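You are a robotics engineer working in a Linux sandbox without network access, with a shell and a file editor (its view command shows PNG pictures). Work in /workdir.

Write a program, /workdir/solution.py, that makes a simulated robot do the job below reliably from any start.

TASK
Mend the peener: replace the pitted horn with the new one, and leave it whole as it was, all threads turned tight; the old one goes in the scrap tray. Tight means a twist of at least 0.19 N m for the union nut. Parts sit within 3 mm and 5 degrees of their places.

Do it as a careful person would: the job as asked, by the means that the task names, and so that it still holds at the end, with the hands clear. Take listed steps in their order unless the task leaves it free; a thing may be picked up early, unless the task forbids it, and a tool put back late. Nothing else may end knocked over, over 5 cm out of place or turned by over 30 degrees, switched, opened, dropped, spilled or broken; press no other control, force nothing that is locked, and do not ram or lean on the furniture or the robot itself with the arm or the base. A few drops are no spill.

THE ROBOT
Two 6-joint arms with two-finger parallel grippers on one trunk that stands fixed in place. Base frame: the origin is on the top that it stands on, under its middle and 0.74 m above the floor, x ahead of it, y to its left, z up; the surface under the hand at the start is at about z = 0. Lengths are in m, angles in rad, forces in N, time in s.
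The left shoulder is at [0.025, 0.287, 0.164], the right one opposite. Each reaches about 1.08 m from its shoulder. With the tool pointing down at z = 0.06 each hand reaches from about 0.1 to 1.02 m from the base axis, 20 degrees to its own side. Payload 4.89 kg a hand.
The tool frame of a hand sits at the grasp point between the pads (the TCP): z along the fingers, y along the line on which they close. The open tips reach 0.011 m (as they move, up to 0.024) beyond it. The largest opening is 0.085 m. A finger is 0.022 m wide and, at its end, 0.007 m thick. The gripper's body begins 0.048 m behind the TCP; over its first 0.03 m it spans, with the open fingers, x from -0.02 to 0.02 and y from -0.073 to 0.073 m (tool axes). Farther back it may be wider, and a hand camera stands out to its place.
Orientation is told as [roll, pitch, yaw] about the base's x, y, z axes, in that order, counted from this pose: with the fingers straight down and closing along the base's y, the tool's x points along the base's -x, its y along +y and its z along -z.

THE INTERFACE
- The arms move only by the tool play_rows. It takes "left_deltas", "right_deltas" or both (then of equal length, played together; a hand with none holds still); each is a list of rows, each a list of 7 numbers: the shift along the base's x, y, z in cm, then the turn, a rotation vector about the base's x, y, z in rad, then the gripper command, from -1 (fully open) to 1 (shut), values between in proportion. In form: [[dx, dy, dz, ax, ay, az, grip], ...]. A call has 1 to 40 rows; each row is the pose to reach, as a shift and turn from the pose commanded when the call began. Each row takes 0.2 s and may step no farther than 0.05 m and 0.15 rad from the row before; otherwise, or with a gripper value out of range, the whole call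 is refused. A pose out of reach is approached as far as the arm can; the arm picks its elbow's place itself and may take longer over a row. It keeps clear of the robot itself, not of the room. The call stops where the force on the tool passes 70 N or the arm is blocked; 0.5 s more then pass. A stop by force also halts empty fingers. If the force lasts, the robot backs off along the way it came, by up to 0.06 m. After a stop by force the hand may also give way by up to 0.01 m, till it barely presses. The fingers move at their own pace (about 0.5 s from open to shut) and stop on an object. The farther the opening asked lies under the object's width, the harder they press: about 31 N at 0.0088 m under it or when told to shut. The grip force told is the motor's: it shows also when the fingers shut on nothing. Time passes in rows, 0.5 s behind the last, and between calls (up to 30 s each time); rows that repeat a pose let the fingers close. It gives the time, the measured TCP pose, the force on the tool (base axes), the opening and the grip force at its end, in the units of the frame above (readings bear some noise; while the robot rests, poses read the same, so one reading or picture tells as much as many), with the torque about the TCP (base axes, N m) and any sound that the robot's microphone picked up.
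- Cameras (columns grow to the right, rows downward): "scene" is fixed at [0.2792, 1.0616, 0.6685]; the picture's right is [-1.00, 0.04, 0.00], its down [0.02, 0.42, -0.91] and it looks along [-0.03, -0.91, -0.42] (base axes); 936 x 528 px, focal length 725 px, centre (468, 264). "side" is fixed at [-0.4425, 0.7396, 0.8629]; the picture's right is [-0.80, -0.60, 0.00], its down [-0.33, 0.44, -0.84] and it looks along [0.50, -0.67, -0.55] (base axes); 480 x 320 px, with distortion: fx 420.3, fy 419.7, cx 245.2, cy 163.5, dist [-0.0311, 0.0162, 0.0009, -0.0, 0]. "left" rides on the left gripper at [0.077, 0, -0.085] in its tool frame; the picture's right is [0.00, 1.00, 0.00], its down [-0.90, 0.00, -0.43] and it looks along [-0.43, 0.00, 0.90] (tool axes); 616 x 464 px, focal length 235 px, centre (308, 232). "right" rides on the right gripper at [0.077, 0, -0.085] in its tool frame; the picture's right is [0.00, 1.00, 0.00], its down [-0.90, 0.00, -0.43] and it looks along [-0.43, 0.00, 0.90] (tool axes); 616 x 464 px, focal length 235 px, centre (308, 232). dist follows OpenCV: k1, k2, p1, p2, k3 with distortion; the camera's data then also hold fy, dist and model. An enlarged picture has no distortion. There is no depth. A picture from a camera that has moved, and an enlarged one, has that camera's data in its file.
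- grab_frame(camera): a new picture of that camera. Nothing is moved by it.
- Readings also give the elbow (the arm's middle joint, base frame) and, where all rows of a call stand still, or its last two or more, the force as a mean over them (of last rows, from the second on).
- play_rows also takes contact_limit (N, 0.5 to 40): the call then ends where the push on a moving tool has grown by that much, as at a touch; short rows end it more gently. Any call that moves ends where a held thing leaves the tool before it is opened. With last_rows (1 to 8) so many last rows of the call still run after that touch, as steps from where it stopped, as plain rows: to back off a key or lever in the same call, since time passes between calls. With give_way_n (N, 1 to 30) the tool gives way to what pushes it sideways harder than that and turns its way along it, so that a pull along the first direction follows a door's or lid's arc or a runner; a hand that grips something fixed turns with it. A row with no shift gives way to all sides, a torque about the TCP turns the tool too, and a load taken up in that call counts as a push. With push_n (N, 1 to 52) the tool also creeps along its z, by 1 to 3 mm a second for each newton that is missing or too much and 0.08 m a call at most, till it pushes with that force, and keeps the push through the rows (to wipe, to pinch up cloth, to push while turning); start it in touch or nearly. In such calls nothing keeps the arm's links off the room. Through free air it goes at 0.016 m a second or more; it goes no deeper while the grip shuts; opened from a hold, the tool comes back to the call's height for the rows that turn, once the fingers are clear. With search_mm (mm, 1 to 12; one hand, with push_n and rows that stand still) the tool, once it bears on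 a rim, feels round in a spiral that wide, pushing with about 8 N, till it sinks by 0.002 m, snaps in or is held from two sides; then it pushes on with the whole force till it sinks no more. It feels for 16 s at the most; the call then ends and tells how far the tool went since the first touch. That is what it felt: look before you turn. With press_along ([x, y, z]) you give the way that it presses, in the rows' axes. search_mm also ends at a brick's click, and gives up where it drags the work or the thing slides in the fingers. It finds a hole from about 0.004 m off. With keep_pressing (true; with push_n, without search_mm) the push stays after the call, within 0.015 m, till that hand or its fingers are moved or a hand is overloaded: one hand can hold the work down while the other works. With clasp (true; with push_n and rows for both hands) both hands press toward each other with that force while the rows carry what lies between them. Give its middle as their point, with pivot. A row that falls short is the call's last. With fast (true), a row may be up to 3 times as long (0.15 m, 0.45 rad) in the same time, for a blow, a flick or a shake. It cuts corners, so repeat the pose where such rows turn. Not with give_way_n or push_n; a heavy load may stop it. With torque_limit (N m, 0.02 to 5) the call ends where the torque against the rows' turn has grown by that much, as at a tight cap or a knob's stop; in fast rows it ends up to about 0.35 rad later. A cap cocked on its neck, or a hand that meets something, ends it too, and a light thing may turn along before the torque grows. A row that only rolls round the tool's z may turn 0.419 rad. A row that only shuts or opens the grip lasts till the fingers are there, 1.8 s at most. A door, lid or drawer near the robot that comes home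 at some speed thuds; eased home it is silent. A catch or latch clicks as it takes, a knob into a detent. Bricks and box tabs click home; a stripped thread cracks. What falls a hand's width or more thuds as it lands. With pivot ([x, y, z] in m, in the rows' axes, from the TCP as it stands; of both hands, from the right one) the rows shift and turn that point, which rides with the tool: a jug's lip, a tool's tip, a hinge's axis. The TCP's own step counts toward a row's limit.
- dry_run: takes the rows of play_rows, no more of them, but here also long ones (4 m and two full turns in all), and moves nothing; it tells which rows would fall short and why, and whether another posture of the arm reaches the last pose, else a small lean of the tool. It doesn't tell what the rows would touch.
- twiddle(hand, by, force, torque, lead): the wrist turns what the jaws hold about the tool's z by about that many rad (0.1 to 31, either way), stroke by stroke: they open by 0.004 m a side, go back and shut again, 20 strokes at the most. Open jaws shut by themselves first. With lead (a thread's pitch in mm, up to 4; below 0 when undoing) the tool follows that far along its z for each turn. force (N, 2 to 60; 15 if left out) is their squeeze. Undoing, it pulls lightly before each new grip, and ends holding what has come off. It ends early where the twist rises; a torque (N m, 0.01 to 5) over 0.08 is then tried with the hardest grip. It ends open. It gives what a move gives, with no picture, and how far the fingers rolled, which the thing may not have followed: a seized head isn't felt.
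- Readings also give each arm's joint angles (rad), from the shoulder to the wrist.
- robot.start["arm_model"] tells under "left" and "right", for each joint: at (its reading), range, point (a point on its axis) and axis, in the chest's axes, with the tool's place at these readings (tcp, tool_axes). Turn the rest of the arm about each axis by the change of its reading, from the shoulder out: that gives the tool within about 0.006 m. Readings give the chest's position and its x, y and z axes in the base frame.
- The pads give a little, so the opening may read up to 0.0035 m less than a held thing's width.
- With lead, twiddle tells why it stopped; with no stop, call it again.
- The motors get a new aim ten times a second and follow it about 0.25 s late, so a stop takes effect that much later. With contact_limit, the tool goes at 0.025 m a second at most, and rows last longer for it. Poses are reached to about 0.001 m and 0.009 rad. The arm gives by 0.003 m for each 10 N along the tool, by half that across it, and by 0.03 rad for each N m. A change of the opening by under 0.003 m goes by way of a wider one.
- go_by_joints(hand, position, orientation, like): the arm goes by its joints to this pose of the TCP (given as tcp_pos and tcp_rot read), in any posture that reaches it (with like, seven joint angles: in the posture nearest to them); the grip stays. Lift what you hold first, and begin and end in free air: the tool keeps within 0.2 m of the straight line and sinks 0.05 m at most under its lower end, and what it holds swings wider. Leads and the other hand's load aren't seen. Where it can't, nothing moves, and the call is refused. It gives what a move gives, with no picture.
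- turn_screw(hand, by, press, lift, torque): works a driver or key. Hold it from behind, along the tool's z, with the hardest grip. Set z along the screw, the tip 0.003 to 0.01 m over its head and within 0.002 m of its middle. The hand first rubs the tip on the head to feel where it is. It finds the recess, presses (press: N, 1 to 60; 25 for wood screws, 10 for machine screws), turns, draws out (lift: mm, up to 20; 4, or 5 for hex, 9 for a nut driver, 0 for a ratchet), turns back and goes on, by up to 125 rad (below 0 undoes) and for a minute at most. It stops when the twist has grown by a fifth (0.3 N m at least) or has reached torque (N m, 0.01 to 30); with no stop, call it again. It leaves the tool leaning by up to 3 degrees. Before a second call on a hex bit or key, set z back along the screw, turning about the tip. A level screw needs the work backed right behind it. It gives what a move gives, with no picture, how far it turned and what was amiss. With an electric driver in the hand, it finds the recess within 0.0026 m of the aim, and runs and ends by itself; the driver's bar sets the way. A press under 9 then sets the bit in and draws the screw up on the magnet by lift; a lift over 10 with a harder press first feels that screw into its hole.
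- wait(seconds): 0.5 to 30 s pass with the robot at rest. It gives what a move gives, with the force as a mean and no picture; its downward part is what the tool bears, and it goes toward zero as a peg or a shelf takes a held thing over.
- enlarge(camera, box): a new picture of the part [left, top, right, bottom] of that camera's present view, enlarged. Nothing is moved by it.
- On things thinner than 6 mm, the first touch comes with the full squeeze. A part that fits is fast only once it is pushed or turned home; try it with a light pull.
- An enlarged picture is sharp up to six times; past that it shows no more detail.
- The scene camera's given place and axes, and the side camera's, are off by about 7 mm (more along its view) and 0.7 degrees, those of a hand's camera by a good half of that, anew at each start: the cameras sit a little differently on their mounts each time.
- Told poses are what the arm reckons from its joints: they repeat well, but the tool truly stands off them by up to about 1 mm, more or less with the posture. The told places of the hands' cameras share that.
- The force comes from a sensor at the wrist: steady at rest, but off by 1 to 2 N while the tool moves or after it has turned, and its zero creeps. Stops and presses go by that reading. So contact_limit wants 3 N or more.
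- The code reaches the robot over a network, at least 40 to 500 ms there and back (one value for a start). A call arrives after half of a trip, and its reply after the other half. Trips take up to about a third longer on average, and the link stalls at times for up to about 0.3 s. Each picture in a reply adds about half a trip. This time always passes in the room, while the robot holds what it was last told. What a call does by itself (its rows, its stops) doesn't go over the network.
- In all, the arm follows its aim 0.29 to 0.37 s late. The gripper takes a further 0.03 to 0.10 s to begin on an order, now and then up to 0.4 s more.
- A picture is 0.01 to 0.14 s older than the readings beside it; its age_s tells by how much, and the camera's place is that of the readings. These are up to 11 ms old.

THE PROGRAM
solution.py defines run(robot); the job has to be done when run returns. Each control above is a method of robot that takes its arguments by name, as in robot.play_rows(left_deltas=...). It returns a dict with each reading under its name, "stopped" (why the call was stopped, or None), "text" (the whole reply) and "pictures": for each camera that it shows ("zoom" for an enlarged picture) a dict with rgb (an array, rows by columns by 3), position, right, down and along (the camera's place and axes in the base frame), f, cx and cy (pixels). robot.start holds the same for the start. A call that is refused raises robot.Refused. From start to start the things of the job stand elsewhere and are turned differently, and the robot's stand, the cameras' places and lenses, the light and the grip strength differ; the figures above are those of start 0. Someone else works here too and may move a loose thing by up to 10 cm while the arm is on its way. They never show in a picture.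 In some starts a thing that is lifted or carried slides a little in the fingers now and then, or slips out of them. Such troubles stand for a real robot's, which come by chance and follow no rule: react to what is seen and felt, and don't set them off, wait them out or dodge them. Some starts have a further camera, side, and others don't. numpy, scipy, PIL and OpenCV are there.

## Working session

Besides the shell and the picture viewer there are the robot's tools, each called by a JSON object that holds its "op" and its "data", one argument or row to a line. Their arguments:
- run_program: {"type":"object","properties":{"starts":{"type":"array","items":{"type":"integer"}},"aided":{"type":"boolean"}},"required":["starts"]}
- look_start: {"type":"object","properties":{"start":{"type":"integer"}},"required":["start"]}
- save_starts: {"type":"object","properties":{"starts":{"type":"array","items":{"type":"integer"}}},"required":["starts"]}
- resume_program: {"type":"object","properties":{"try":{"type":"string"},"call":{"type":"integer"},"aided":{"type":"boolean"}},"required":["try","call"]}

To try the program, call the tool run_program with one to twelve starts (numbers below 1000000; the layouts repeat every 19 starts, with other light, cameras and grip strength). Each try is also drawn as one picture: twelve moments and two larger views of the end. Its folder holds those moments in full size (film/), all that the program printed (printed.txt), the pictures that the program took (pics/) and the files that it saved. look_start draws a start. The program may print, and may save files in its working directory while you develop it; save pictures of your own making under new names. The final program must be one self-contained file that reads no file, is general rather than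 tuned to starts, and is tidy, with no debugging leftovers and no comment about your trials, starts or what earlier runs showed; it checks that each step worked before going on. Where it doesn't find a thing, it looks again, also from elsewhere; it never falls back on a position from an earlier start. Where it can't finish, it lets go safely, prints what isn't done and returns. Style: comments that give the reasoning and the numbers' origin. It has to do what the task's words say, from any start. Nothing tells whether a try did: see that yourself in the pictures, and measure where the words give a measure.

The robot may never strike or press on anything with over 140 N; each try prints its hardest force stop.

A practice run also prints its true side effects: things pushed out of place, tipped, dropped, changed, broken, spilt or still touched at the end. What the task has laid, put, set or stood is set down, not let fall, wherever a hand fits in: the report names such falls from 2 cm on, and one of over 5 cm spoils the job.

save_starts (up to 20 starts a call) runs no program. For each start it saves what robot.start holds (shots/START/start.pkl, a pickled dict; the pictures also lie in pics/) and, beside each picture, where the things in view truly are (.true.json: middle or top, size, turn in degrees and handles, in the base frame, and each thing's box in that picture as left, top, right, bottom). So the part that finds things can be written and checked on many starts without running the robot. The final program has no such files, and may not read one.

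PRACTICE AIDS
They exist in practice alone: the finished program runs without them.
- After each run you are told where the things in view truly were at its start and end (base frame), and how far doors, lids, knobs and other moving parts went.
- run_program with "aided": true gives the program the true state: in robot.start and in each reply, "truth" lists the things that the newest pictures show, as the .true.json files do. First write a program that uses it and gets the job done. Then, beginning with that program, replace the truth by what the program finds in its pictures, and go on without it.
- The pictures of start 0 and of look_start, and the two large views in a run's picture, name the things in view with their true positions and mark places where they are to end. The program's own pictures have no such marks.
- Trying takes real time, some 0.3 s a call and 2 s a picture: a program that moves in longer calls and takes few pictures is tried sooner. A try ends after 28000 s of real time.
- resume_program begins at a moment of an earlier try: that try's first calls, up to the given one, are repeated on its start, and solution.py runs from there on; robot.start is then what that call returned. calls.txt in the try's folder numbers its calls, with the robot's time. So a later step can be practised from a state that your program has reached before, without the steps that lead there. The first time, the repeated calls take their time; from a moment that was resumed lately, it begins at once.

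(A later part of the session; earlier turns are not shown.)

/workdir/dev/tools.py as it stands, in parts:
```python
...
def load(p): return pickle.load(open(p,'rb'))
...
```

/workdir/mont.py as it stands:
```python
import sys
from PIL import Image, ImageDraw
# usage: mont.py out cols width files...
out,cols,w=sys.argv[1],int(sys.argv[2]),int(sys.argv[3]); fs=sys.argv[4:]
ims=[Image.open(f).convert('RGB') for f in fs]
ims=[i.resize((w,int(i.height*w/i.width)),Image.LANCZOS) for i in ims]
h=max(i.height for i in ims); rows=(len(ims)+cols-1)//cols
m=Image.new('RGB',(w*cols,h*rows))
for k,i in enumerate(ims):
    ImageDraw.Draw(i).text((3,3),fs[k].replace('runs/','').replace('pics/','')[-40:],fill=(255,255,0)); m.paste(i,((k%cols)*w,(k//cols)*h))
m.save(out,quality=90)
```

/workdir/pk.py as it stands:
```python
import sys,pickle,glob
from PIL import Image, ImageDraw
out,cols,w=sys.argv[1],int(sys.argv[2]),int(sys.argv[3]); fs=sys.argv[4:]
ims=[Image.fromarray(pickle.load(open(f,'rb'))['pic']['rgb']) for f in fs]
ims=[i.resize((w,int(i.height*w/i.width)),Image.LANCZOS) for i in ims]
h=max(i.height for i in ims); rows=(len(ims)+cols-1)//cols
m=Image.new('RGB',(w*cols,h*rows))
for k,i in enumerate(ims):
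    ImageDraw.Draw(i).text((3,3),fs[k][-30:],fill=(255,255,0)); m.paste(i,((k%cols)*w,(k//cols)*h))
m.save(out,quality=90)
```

View /workdir/v/a.jpg

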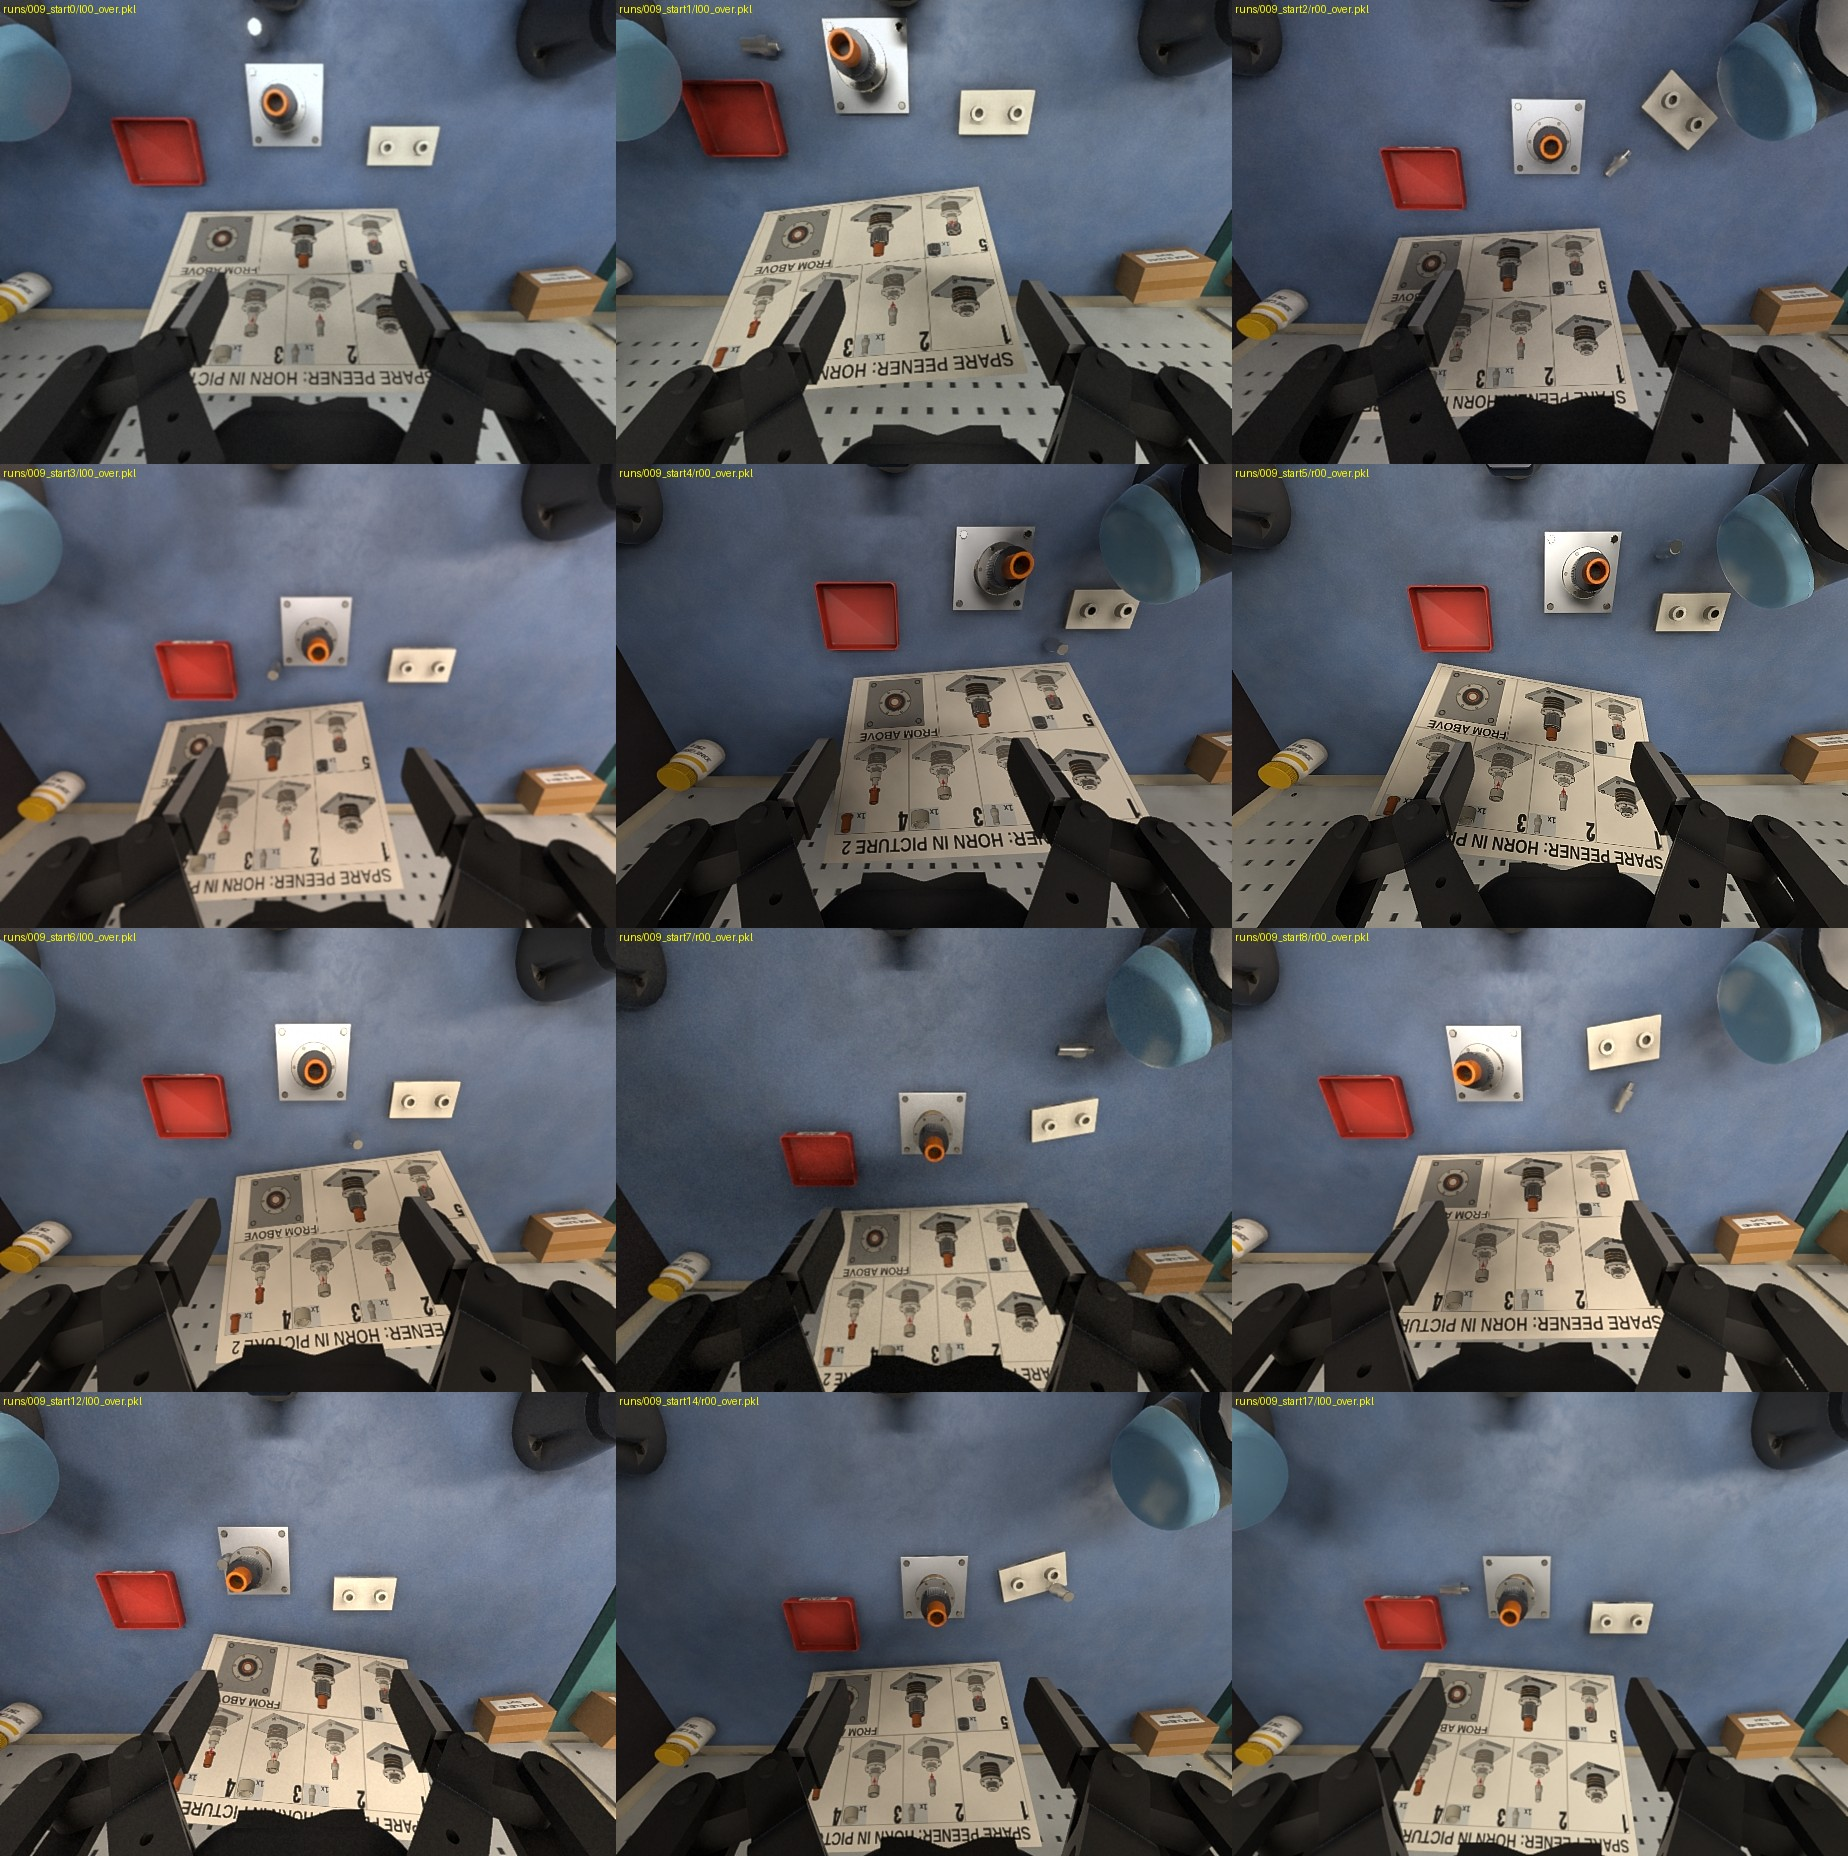

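View /workdir/start0/pics/000_scene.png

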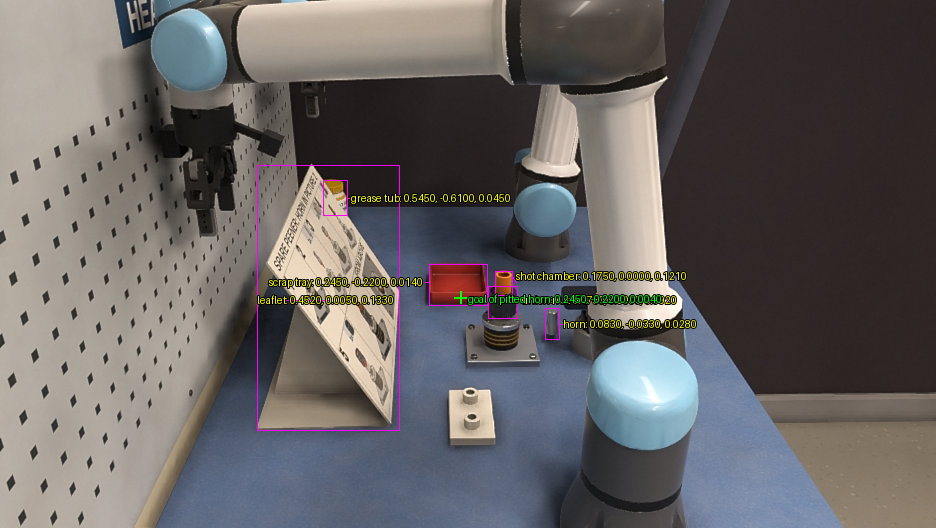

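```bash
cd /workdir && python3 - <<'E'
import pickle,json,glob,numpy as np
np.set_printoptions(precision=3,suppress=True,linewidth=200)
L={}
for s in range(19):
    T={}
    for f in glob.glob(f'shots/{s}/pics/*.true.json'):
        for t in json.load(open(f))['things']:
            if 'centre' in t: T[t['name']]=t
    d=pickle.load(open(f'shots/{s}/start.pkl','rb'))
    L[s]=T
    g=lambda n:(T[n]['centre'][:2],T[n]['yaw']) if n in T else None
    print(s,'P',T['union nut']['centre'][:2],'H',T['horn']['centre'] if 'horn' in T else None, (T['horn']['yaw'],T['horn']['tilt']) if 'horn' in T else '','St',g('horn stand'),'Lf',g('leaflet'),'L',d['left_tcp_pos'],d['left_tcp_rot'],'R',d['right_tcp_pos'],d['right_tcp_rot'],list(d['pictures']))
pickle.dump(L,open('dev/layouts.pkl','wb'))
E
grep -h -i "meet\|reach" runs/009_start*/printed.txt | cut -c1-420 | head -20
```

```text
0 P [0.175, 0.0] H [0.083, -0.033, 0.028] (-90.0, 0) St None Lf ([0.452, 0.005], -89.0) L [0.5789, 0.1451, 0.3041] [0.0, 0.0, 0.0] R [0.5156, -0.3249, 0.3443] [0.0, 0.0, 0.0] ['scene', 'right', 'left', 'side']
1 P [0.125, -0.05] H [0.096, -0.204, 0.011] (177.0, 96) St ([0.185, 0.15], -90.0) Lf ([0.429, -0.06], -83.0) L [0.3882, -0.0118, 0.3357] [-0.002, -0.002, 0.002] R [0.4337, -0.5161, 0.3916] [-0.003, -0.002, 0.002] ['scene', 'right', 'left', 'side']
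2 P [0.225, 0.05] H [0.264, 0.177, 0.011] (61.0, 96) St None Lf ([0.505, -0.042], -87.0) L [0.5988, 0.3675, 0.308] [0.0, 0.002, -0.004] R [0.4704, -0.0639, 0.396] [0.0, 0.0, 0.0] ['scene', 'right', 'left', 'side']
3 P [0.275, 0.05] H [0.338, -0.025, 0.028] (19.0, 0) St ([0.335, 0.25], -90.0) Lf ([0.536, -0.048], -83.0) L [0.5338, 0.2968, 0.3708] [0.0, 0.0, 0.0] R [0.5197, -0.2123, 0.3995] [0.0, -0.002, 0.0] ['scene', 'right', 'left', 'side']
4 P [0.175, 0.15] H [0.293, 0.273, 0.028] (102.0, 0) St None Lf ([0.442, 0.117], -86.0) L [0.3808, 0.5338, 0.4002] [0.0, 0.0, 0.0] R [0.5613, 0.0052, 0.3323] [0.0, -0.001, 0.002] ['scene', 'right', 'left', 'side']
5 P [0.175, 0.1] H [0.141, 0.228, 0.028] (103.0, 0) St ([0.235, 0.3], -90.0) Lf ([0.462, 0.021], -101.0) L [0.4682, 0.5335, 0.3096] [0.0, 0.0, 0.0] R [0.3873, 0.0267, 0.3254] [0.0, 0.0, 0.0] ['scene', 'right', 'left', 'side']
6 P [0.225, 0.05] H [0.353, 0.129, 0.028] (45.0, 0) St ([0.285, 0.25], -90.0) Lf ([0.51, 0.112], -82.0) L [0.5012, 0.252, 0.3117] [0.0, 0.0, 0.0] R [0.6076, -0.1819, 0.299] [0.0, 0.0, 0.002] ['scene', 'right', 'left', 'side']
7 P [0.325, 0.05] H [0.197, 0.283, 0.012] (53.0, 96) St ([0.317, 0.295], -79.0) Lf ([0.615, 0.059], -87.0) L [0.453, 0.3316, 0.3723] [0.0, -0.002, 0.002] R [0.555, -0.0828, 0.3172] [0.0, 0.0, 0.0] ['scene', 'right', 'left', 'side']
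8 P [0.225, -0.05] H [0.277, 0.19, 0.011] (98.0, 96) St None Lf ([0.485, 0.004], -88.0) L [0.537, 0.162, 0.3254] [0.002, 0.0, -0.002] R [0.4905, -0.3967, 0.3523] [0.0, -0.002, 0.003] ['scene', 'right', 'left', 'side']
9 P [0.325, 0.0] H [0.235, -0.005, 0.028] (30.0, 0) St ([0.385, 0.2], -90.0) Lf ([0.604, -0.115], -88.0) L [0.541, 0.1488, 0.3216] [0.0, 0.0, 0.0] R [0.5862, -0.3721, 0.3261] [-0.002, -0.002, 0.001] ['scene', 'right', 'left', 'side']
10 P [0.275, 0.1] H [0.36, 0.222, 0.028] (-132.0, 0) St ([0.335, 0.3], -90.0) Lf ([0.544, 0.082], -99.0) L [0.4629, 0.3176, 0.3814] [0.0, -0.002, 0.0] R [0.4666, -0.0881, 0.3485] [0.0, 0.0, 0.0] ['scene', 'right', 'left', 'side']
11 P [0.125, 0.05] H [0.179, 0.066, 0.04] (170.0, 0) St None Lf ([0.405, -0.078], -99.0) L [0.4811, 0.2879, 0.3914] [-0.002, 0.0, 0.005] R [0.4655, -0.0951, 0.3893] [0.0, 0.0, 0.0] ['scene', 'right', 'left', 'side']
12 P [0.275, -0.05] H [0.267, -0.091, 0.04] (99.0, 1) St ([0.335, 0.15], -90.0) Lf ([0.551, 0.039], -99.0) L [0.5586, 0.0535, 0.3497] [0.0, -0.002, 0.0] R [0.6244, -0.4812, 0.3017] [0.0, 0.0, 0.0] ['scene', 'right', 'left', 'side']
13 P [0.175, 0.0] H [0.115, 0.133, 0.028] (-161.0, 0) St None Lf ([0.46, 0.001], -83.0) L [0.5395, 0.1531, 0.3721] [0.0, 0.0, 0.0] R [0.5489, -0.2866, 0.3926] [0.0, -0.002, -0.002] ['scene', 'right', 'left', 'side']
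14 P [0.325, 0.05] H [0.323, 0.269, 0.042] (-137.0, 0) St ([0.306, 0.231], -74.0) Lf ([0.604, -0.009], -86.0) L [0.4857, 0.2812, 0.3928] [0.0, 0.0, 0.0] R [0.4637, -0.1036, 0.3739] [0.0, -0.002, -0.002] ['scene', 'right', 'left', 'side']
15 P [0.275, 0.0] H [0.223, 0.124, 0.028] (-79.0, 0) St ([0.335, 0.2], -90.0) Lf ([0.536, -0.063], -93.0) L [0.6005, 0.2651, 0.295] [0.0, 0.002, 0.002] R [0.6158, -0.3591, 0.3637] [-0.004, -0.002, 0.002] ['scene', 'right', 'left', 'side']
16 P [0.275, 0.0] H [0.321, 0.127, 0.028] (-96.0, 0) St ([0.261, 0.18], -78.0) Lf ([0.557, 0.111], -103.0) L [0.5477, 0.2333, 0.344] [0.0, 0.0, 0.0] R [0.5139, -0.2261, 0.3889] [-0.002, 0.0, -0.001] ['scene', 'right', 'left', 'side']
17 P [0.325, 0.0] H [0.325, -0.117, 0.011] (7.0, 96) St ([0.385, 0.2], -90.0) Lf ([0.609, -0.009], -95.0) L [0.5503, 0.1095, 0.3075] [0.0, 0.0, 0.0] R [0.5532, -0.2898, 0.3308] [-0.002, -0.002, 0.0] ['scene', 'right', 'left', 'side']
18 P [0.125, 0.05] H [0.132, 0.122, 0.028] (39.0, 0) St ([0.185, 0.25], -90.0) Lf ([0.376, -0.057], -91.0) L [0.4692, 0.3076, 0.3161] [0.0, 0.0, 0.0] R [0.455, -0.1351, 0.4031] [0.0, -0.002, 0.0] ['scene', 'right', 'left', 'side']
go t 47.1 p [0.0833, -0.0328, 0.0638] r [0.002, 0.005, 1.569] F [0.2, 0.1, 0.1] T [-0.01, 0.04, -0.03] gap 0.0505 gf 0.1 stop None ["left hand out of reach, approached as far as the arm can: row 1 (row 1: the arm would meet the robot's body; short by 0.004 m and 0.0 rad)"]
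go t 27.1 p [0.1266, -0.1455, 0.2001] r [0.0, -0.002, -1.697] F [-1.9, 1.1, 0.5] T [-0.06, -0.12, -0.21] gap 0.0851 gf 0.2 stop None ['left hand out of reach, approached as far as the arm can: row 4 (row 4: the arm would meet the other arm; short by 0.032 m and 0.052 rad)']
go t 30.4 p [0.1265, -0.1447, 0.1798] r [0.0, 0.0, -0.625] F [-0.9, 0.4, 0.4] T [-0.03, -0.07, -0.07] gap 0.0851 gf 0.1 stop None ['left hand out of reach, approached as far as the arm can: row 9 (row 9: the arm would meet the other arm; short by 0.002 m and 0.105 rad)']
lift t 44.5 p [0.1262, -0.1447, 0.1994] r [0.0, 0.0, -0.679] F [0.0, 0.3, -0.5] T [-0.03, 0.0, -0.05] gap 0.0 gf 27.0 stop None ['left hand out of reach, approached as far as the arm can: row 5 (row 5: the arm would meet the other arm; short by 0.03 m and 0.0 rad)']
go t 17.1 p [0.1762, 0.1498, 0.1825] r [-0.003, -0.004, -1.272] F [2.9, 0.6, 1.0] T [-0.14, 0.47, 0.0] gap 0.0853 gf 0.0 stop None ['right hand out of reach, approached as far as the arm can: row 10 (row 10: the arm would meet the other arm; short by 0.003 m and 0.017 rad)']
go t 20.7 p [0.1764, 0.1497, 0.1825] r [-0.004, -0.005, -0.094] F [0.9, -0.5, 1.1] T [0.1, 0.14, -0.01] gap 0.0853 gf 0.0 stop None ['right hand out of reach, approached as far as the arm can: row 10 (row 10: the arm would meet the other arm; short by 0.0 m and 0.157 rad)']
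go t 22.6 p [0.1764, 0.1497, 0.1824] r [-0.004, -0.005, -0.096] F [0.4, -0.2, 0.4] T [0.05, 0.07, 0.0] gap 0.0853 gf 0.1 stop None ['right hand out of reach, approached as far as the arm can: row 1 (row 1: the arm would meet the other arm; short by 0.0 m and 0.14 rad)']
go t 32.0 p [0.1606, 0.198, 0.1997] r [0.0, 0.002, 1.648] F [2.1, 1.8, -0.3] T [-0.3, 0.34, 0.1] gap 0.0853 gf 0.0 stop None ['right hand out of reach, approached as far as the arm can: row 4 (row 4: the arm would meet the other arm; short by 0.036 m and 0.07 rad)', 'head pan, tilt: [0.216, 1.066]']
go t 34.3 p [0.1606, 0.198, 0.1997] r [0.0, 0.0, 1.63] F [1.5, 2.0, -0.1] T [-0.34, 0.26, 0.1] gap 0.0853 gf 0.1 stop None ['right hand out of reach, approached as far as the arm can: row 1 (row 1: the arm would meet the other arm; short by 0.002 m and 0.122 rad)', 'head pan, tilt: [0.216, 1.066]']
go t 37.4 p [0.1606, 0.198, 0.1997] r [0.0, 0.0, 1.63] F [1.7, 1.7, -0.2] T [-0.29, 0.29, 0.1] gap 0.05 gf 0.1 stop None ['right hand out of reach, approached as far as the arm can: row 1 (row 1: the arm would meet the other arm; short by 0.0 m and 0.122 rad)', 'head pan, tilt: [0.216, 1.066]']
go t 38.6 p [0.1607, 0.1984, 0.1953] r [0.0, 0.0, 1.63] F [-0.1, 0.3, 0.4] T [-0.06, 0.0, 0.01] gap 0.05 gf 0.1 stop None ['right hand out of reach, approached as far as the arm can: row 1 (row 1: the arm would meet the other arm; short by 0.022 m and 0.0 rad)', 'head pan, tilt: [0.216, 1.066]']
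go t 41.0 p [0.1607, 0.1984, 0.1954] r [0.0, 0.0, 1.63] F [0.0, 0.0, -0.1] T [0.0, 0.01, 0.0] gap 0.05 gf 0.1 stop None ['right hand out of reach, approached as far as the arm can: row 1 (row 1: the arm would meet the other arm; short by 0.03 m and 0.0 rad)', 'head pan, tilt: [0.216, 1.066]']
lift t 45.2 p [0.1604, 0.1978, 0.2567] r [0.0, 0.0, 1.63] F [0.3, 0.0, -0.1] T [0.02, 0.06, 0.0] gap 0.0 gf 20.5 stop None ['right hand out of reach, approached as far as the arm can: row 3 (row 3: the arm would meet the other arm; short by 0.035 m and 0.0 rad)', 'head pan, tilt: [0.216, 1.066]']
go t 35.7 p [0.2442, 0.2212, 0.2002] r [0.0, 0.003, 1.655] F [-2.1, -4.2, 1.9] T [0.65, -0.32, -0.04] gap 0.0853 gf 0.0 stop None ['right hand out of reach, approached as far as the arm can: row 6 (row 6: the arm would meet the other arm; short by 0.005 m and 0.0 rad)']
go t 38.4 p [0.2445, 0.221, 0.2003] r [0.002, 0.0, 1.654] F [-1.7, -3.7, 2.3] T [0.58, -0.25, -0.05] gap 0.0853 gf 0.0 stop None ['right hand out of reach, approached as far as the arm can: row 1 (row 1: the arm would meet the other arm; short by 0.002 m and 0.122 rad)']
```

```bash
cd /workdir && python3 mont.py v/a.jpg 3 640 shots/{0,1,2,3,5,9}/pics/*scene.png shots/{0,1,3}/pics/*side.png 2>&1 | tail -1; ls shots/*/pics/*side.png
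```

```text
shots/0/pics/000_side.png
shots/1/pics/000_side.png
shots/10/pics/000_side.png
shots/11/pics/000_side.png
shots/12/pics/000_side.png
shots/13/pics/000_side.png
shots/14/pics/000_side.png
shots/15/pics/000_side.png
shots/16/pics/000_side.png
shots/17/pics/000_side.png
shots/18/pics/000_side.png
shots/2/pics/000_side.png
shots/3/pics/000_side.png
shots/4/pics/000_side.png
shots/5/pics/000_side.png
shots/6/pics/000_side.png
shots/7/pics/000_side.png
shots/8/pics/000_side.png
shots/9/pics/000_side.png
```

View /workdir/v/a.jpg

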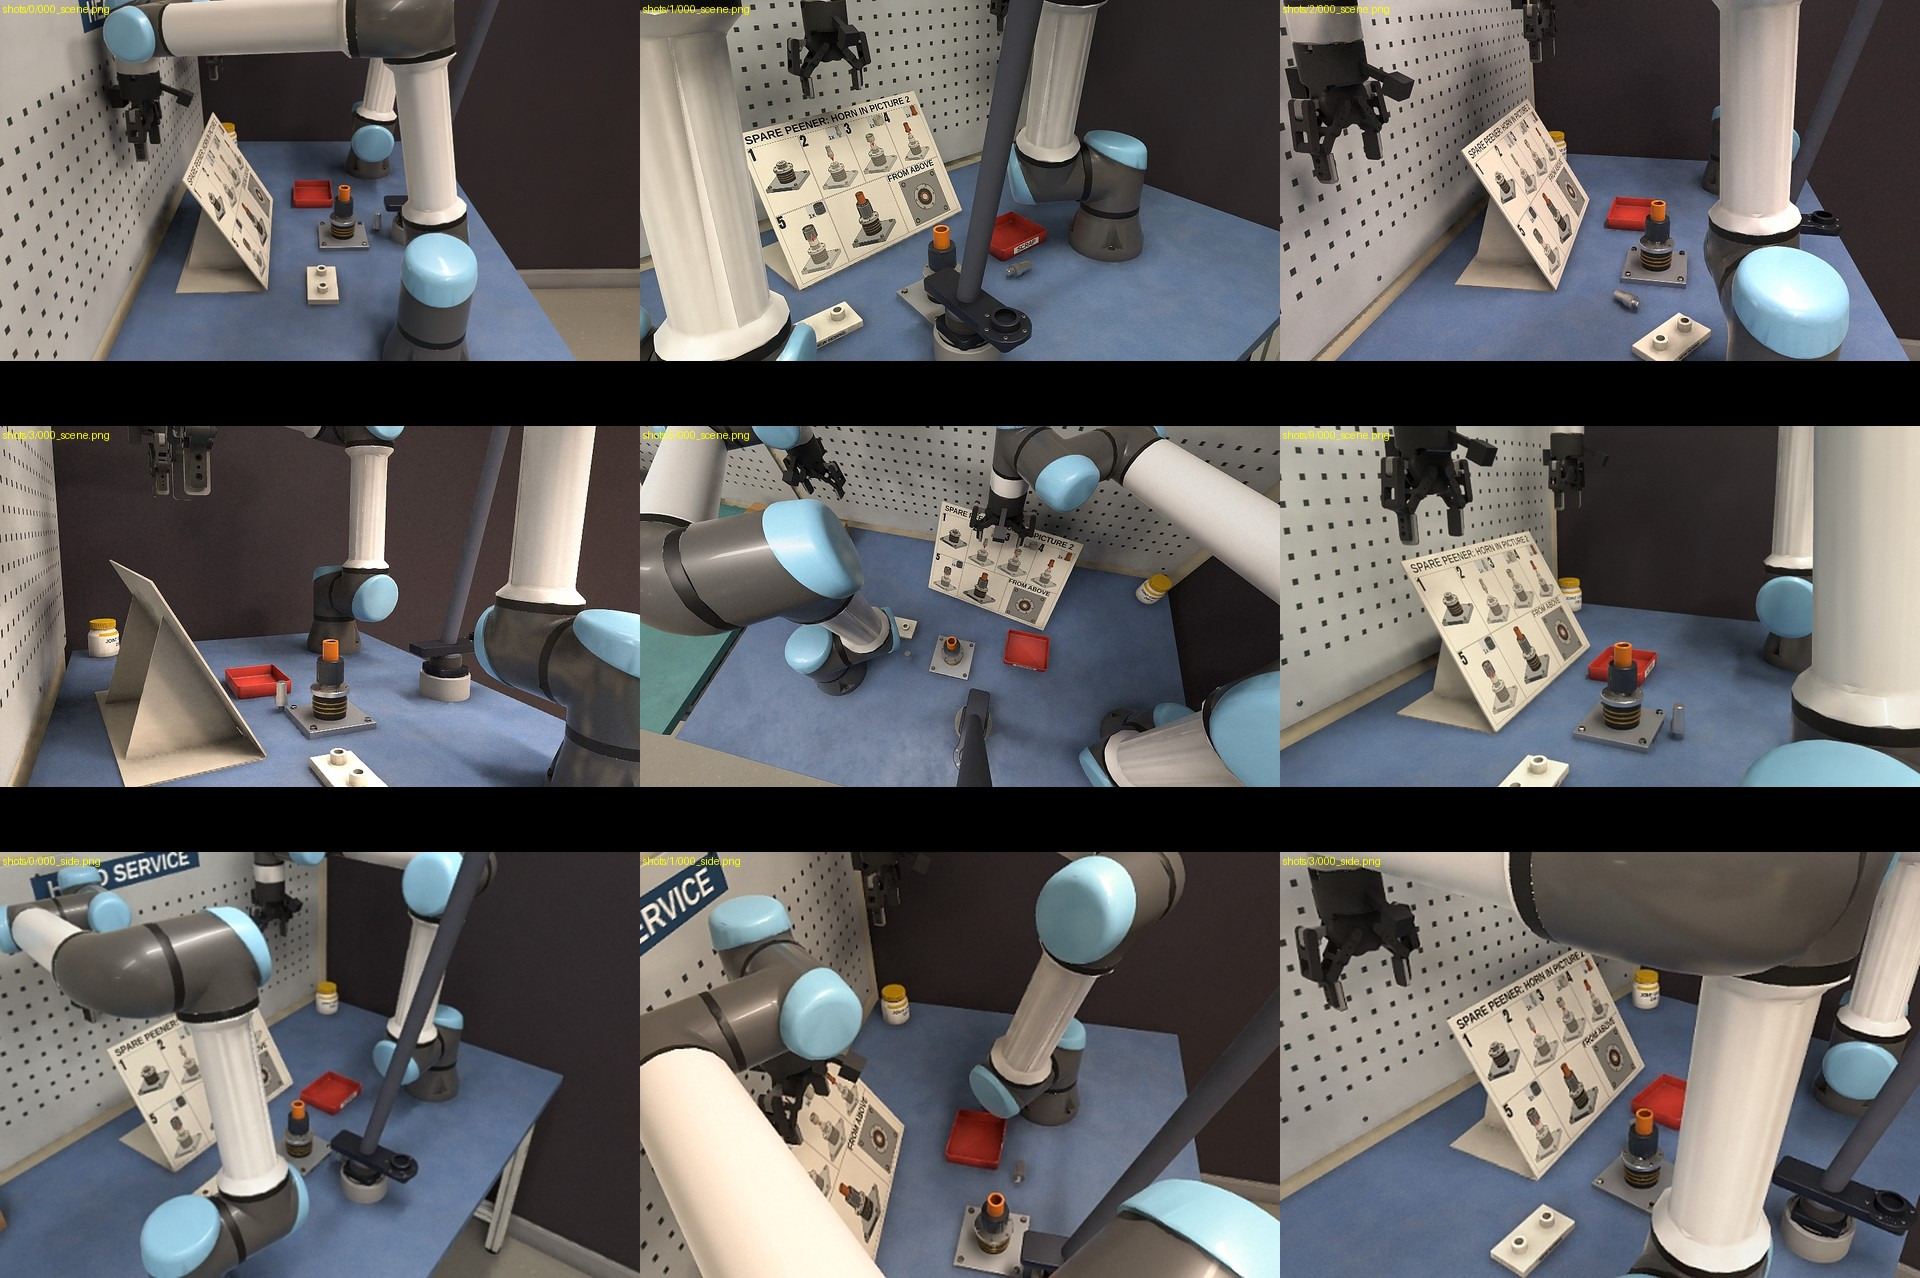

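```bash
cd /workdir && python3 pk.py v/b.jpg 3 616 runs/009_start0/l{11_horn,13_horn,15_horn,17_down,01_over,02_over}.pkl runs/009_start1/l{05_cal,11_horn,01_over}.pkl runs/009_start5/r{01_over,05_cal,02_over}.pkl; grep -v truth runs/009_start0/printed.txt | cut -c1-200 | tail -12
```

```text
go t 18.3 p [0.1748, 0.0005, 0.1801] r [0.002, 0.007, 1.302] F [2.0, -1.9, -0.6] T [0.25, 0.22, 0.06] gap 0.0853 gf 0.0 stop None []
go t 22.5 p [0.1746, 0.0005, 0.1798] r [-0.003, 0.002, -0.297] F [-0.5, 0.3, -0.1] T [-0.02, -0.07, -0.03] gap 0.0853 gf 0.1 stop None []
go t 26.7 p [0.1745, 0.0005, 0.1798] r [-0.001, -0.002, -1.901] F [-2.3, 1.6, 0.0] T [-0.19, -0.29, -0.12] gap 0.0853 gf 0.2 stop None []
go t 29.0 p [0.2249, 0.0001, 0.1997] r [-0.004, -0.002, -1.899] F [-3.0, 1.7, -0.3] T [-0.22, -0.39, -0.12] gap 0.0853 gf 0.0 stop None []
go t 31.6 p [0.0824, -0.0327, 0.2] r [0.002, 0.005, -1.569] F [-2.0, 1.7, 0.2] T [-0.2, -0.24, -0.1] gap 0.0853 gf 0.0 stop None []
go t 35.8 p [0.0831, -0.0327, 0.1697] r [0.0, 0.005, 0.002] F [-0.2, -0.2, -0.2] T [0.05, -0.04, -0.01] gap 0.0853 gf 0.0 stop None []
go t 40.0 p [0.0832, -0.0326, 0.1702] r [0.002, 0.005, 1.571] F [1.8, -1.9, -0.9] T [0.27, 0.19, 0.07] gap 0.0505 gf 0.0 stop None []
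go t 44.3 p [0.0834, -0.033, 0.0903] r [0.002, 0.005, 1.569] F [-0.2, 0.0, 0.3] T [0.02, -0.03, 0.02] gap 0.0505 gf 0.0 stop None []
go t 47.1 p [0.0833, -0.0328, 0.0638] r [0.002, 0.005, 1.569] F [0.2, 0.1, 0.1] T [-0.01, 0.04, -0.03] gap 0.0505 gf 0.1 stop None ["left hand out of reach, approached as far as the arm can: row 1 (ro
grip t 49.6 p [0.0831, -0.0327, 0.0639] r [0.002, -0.002, 1.569] F [0.1, 0.5, 0.5] T [-0.03, -0.01, 0.0] gap 0.018 gf 30.8 stop None []
lift t 52.0 p [0.0831, -0.0324, 0.2239] r [0.002, -0.002, 1.569] F [0.2, -0.1, -1.3] T [0.01, 0.02, -0.01] gap 0.018 gf 30.5 stop None []
carry t 54.4 p [0.175, 0.0006, 0.2236] r [0.004, -0.002, 1.569] F [0.0, -0.4, -0.8] T [0.04, 0.0, -0.01] gap 0.018 gf 31.4 stop None []
```

View /workdir/v/b.jpg

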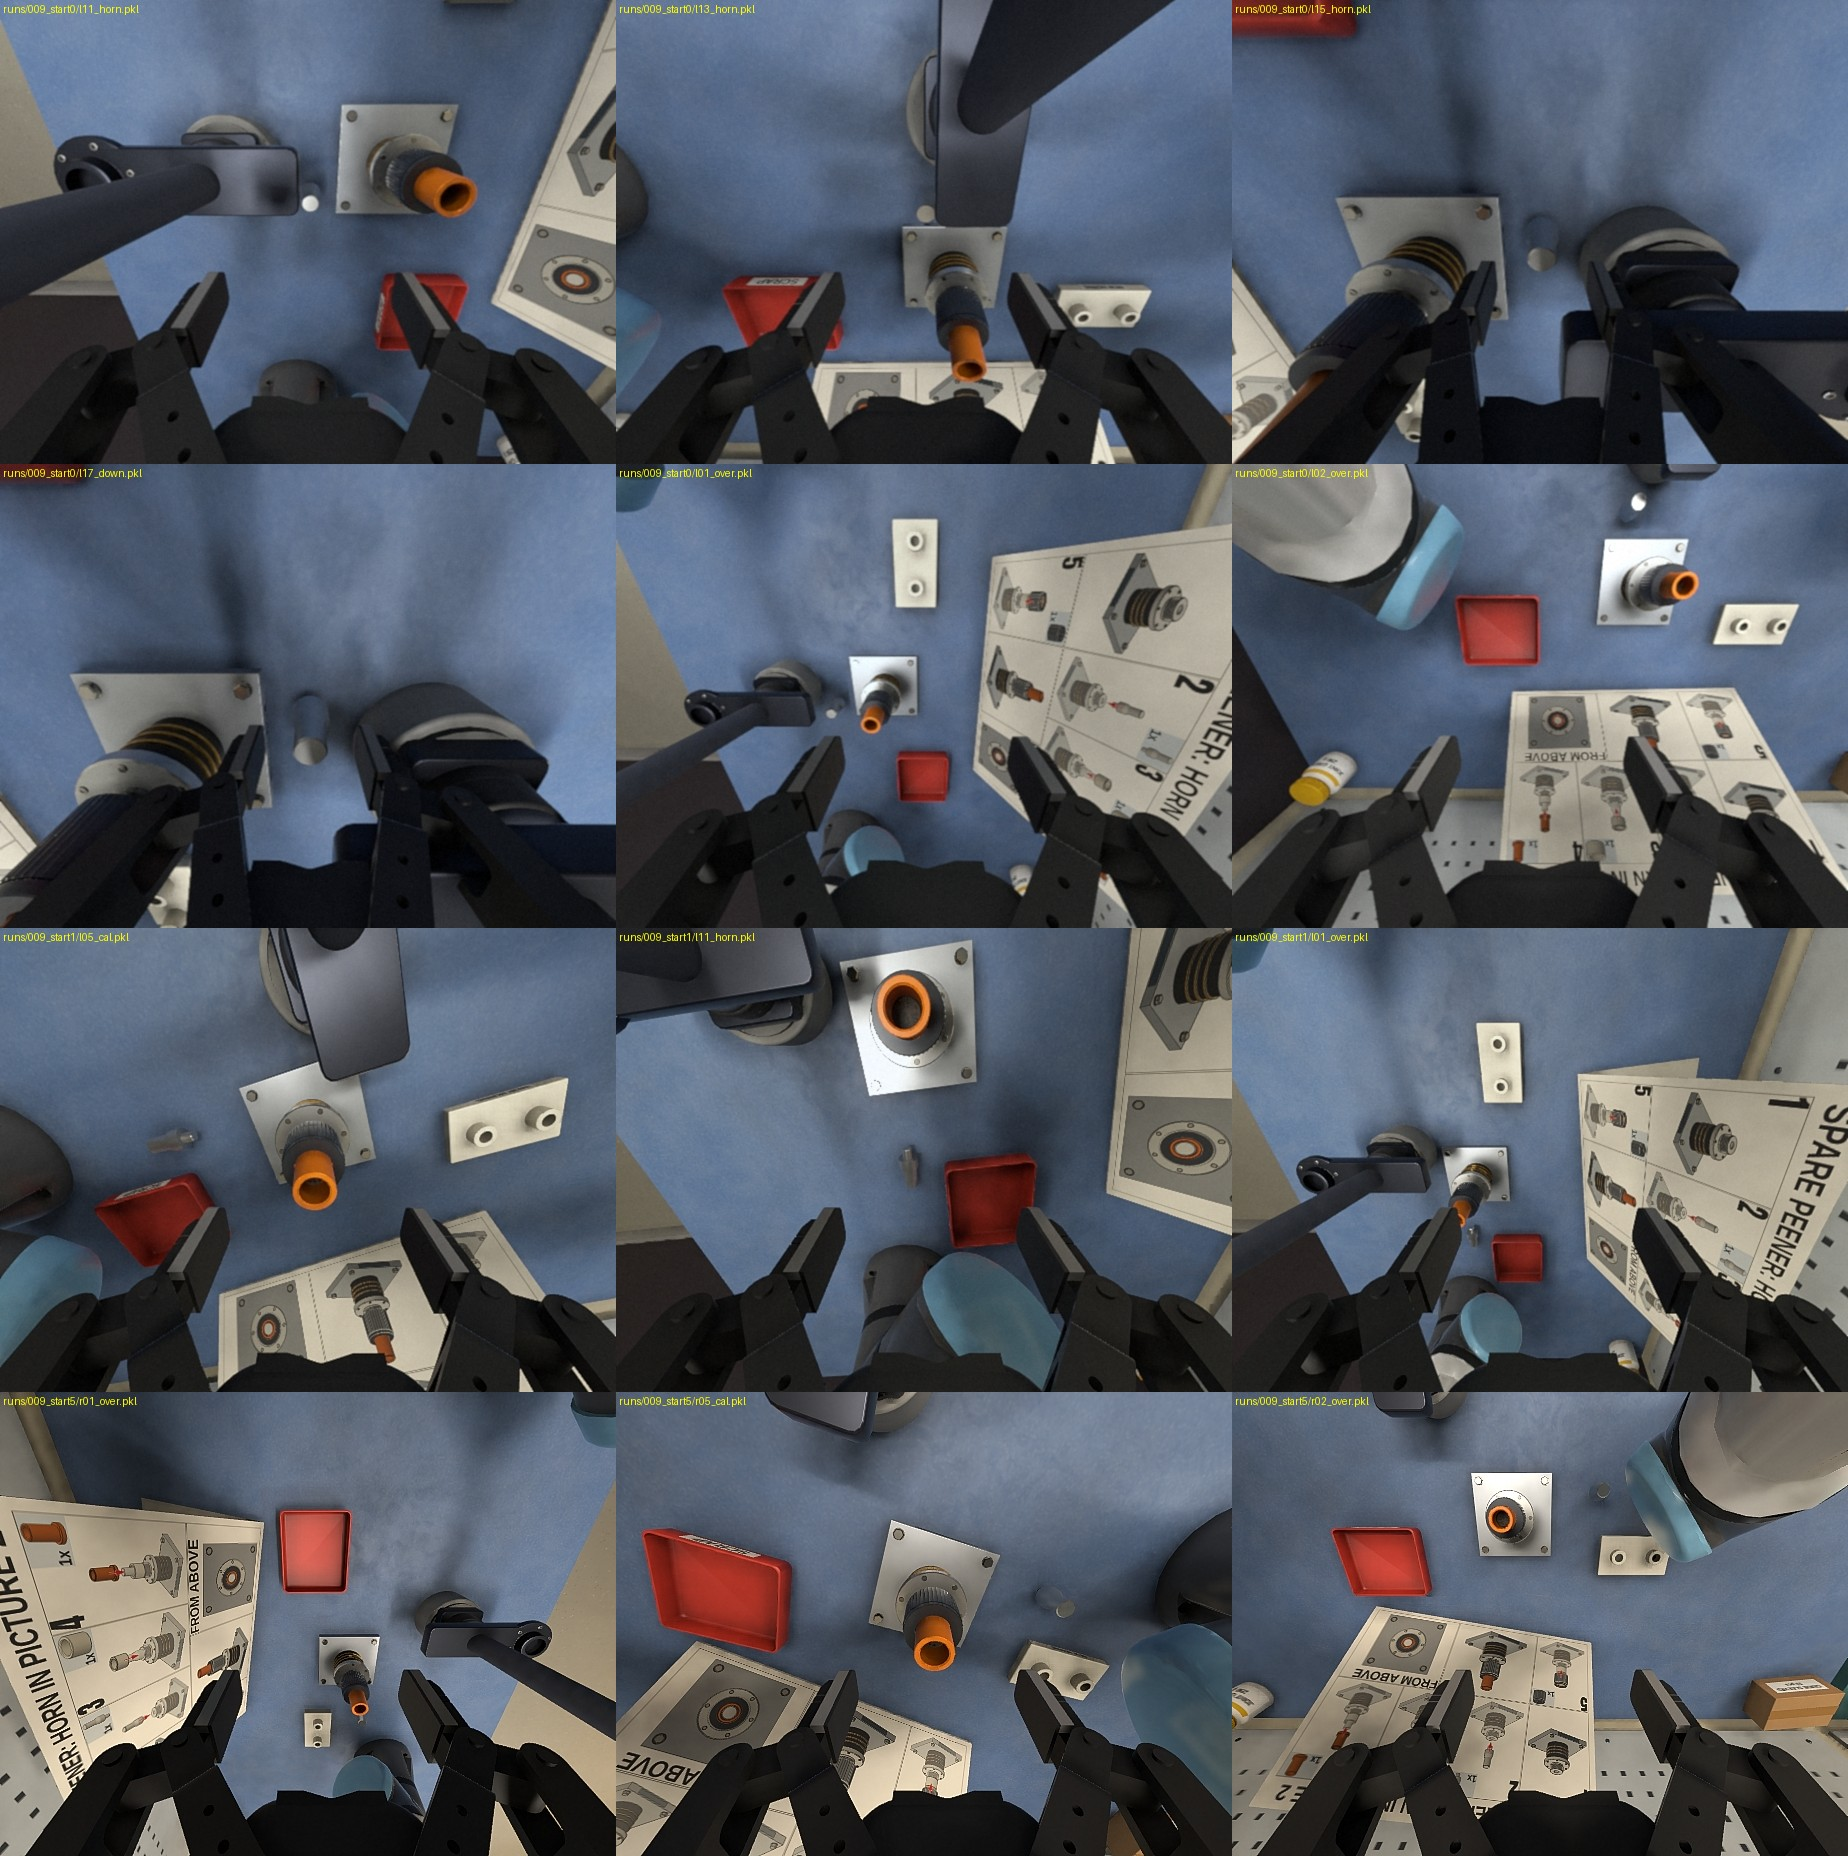

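```bash
cd /workdir && ls runs/007_start15/*z.pkl runs/008_start15/*z.pkl runs/003_start15/*.pkl | tr '\n' ' '; python3 pk.py v/a.jpg 4 480 runs/007_start15/*z.pkl
```

```text
runs/003_start15/l00_over.pkl runs/003_start15/l01_horn.pkl runs/003_start15/l02_hornz.pkl runs/003_start15/l03_hornS.pkl runs/003_start15/l04_hornSz.pkl runs/003_start15/l05_top.pkl runs/003_start15/l06_topz.pkl runs/003_start15/l07_top.pkl runs/003_start15/l08_topz.pkl runs/003_start15/l09_top.pkl runs/003_start15/l10_topz.pkl runs/003_start15/l11_top.pkl runs/003_start15/l12_topz.pkl runs/003_start15/l13_down.pkl runs/003_start15/l14_tw.pkl runs/003_start15/l15_twz.pkl runs/007_start15/l01_nut_handz.pkl runs/007_start15/l03_nut_leftz.pkl runs/007_start15/l05_nut_Sz.pkl runs/007_start15/l07_nut_parkedz.pkl runs/007_start15/l09_cham_handz.pkl runs/007_start15/l11_cham_leftz.pkl runs/007_start15/l13_cham_Sz.pkl runs/007_start15/l15_cham_parkedz.pkl runs/007_start15/l17_slee_handz.pkl runs/007_start15/l19_slee_leftz.pkl runs/007_start15/l21_slee_Sz.pkl runs/007_start15/l23_slee_parkedz.pkl runs/007_start15/l25_horn_handz.pkl runs/007_start15/l27_horn_handz.pkl runs/007_start15/l29_horn_Sz.pkl runs/008_start15/l01_trayz.pkl runs/008_start15/l03_trayz.pkl runs/008_start15/l05_hornz.pkl runs/008_start15/l08_horninz.pkl runs/008_start15/l10_sleez.pkl runs/008_start15/l13_sleeinz.pkl runs/008_start15/l15_chamz.pkl runs/008_start15/l18_chaminz.pkl runs/008_start15/l20_nutz.pkl 
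```

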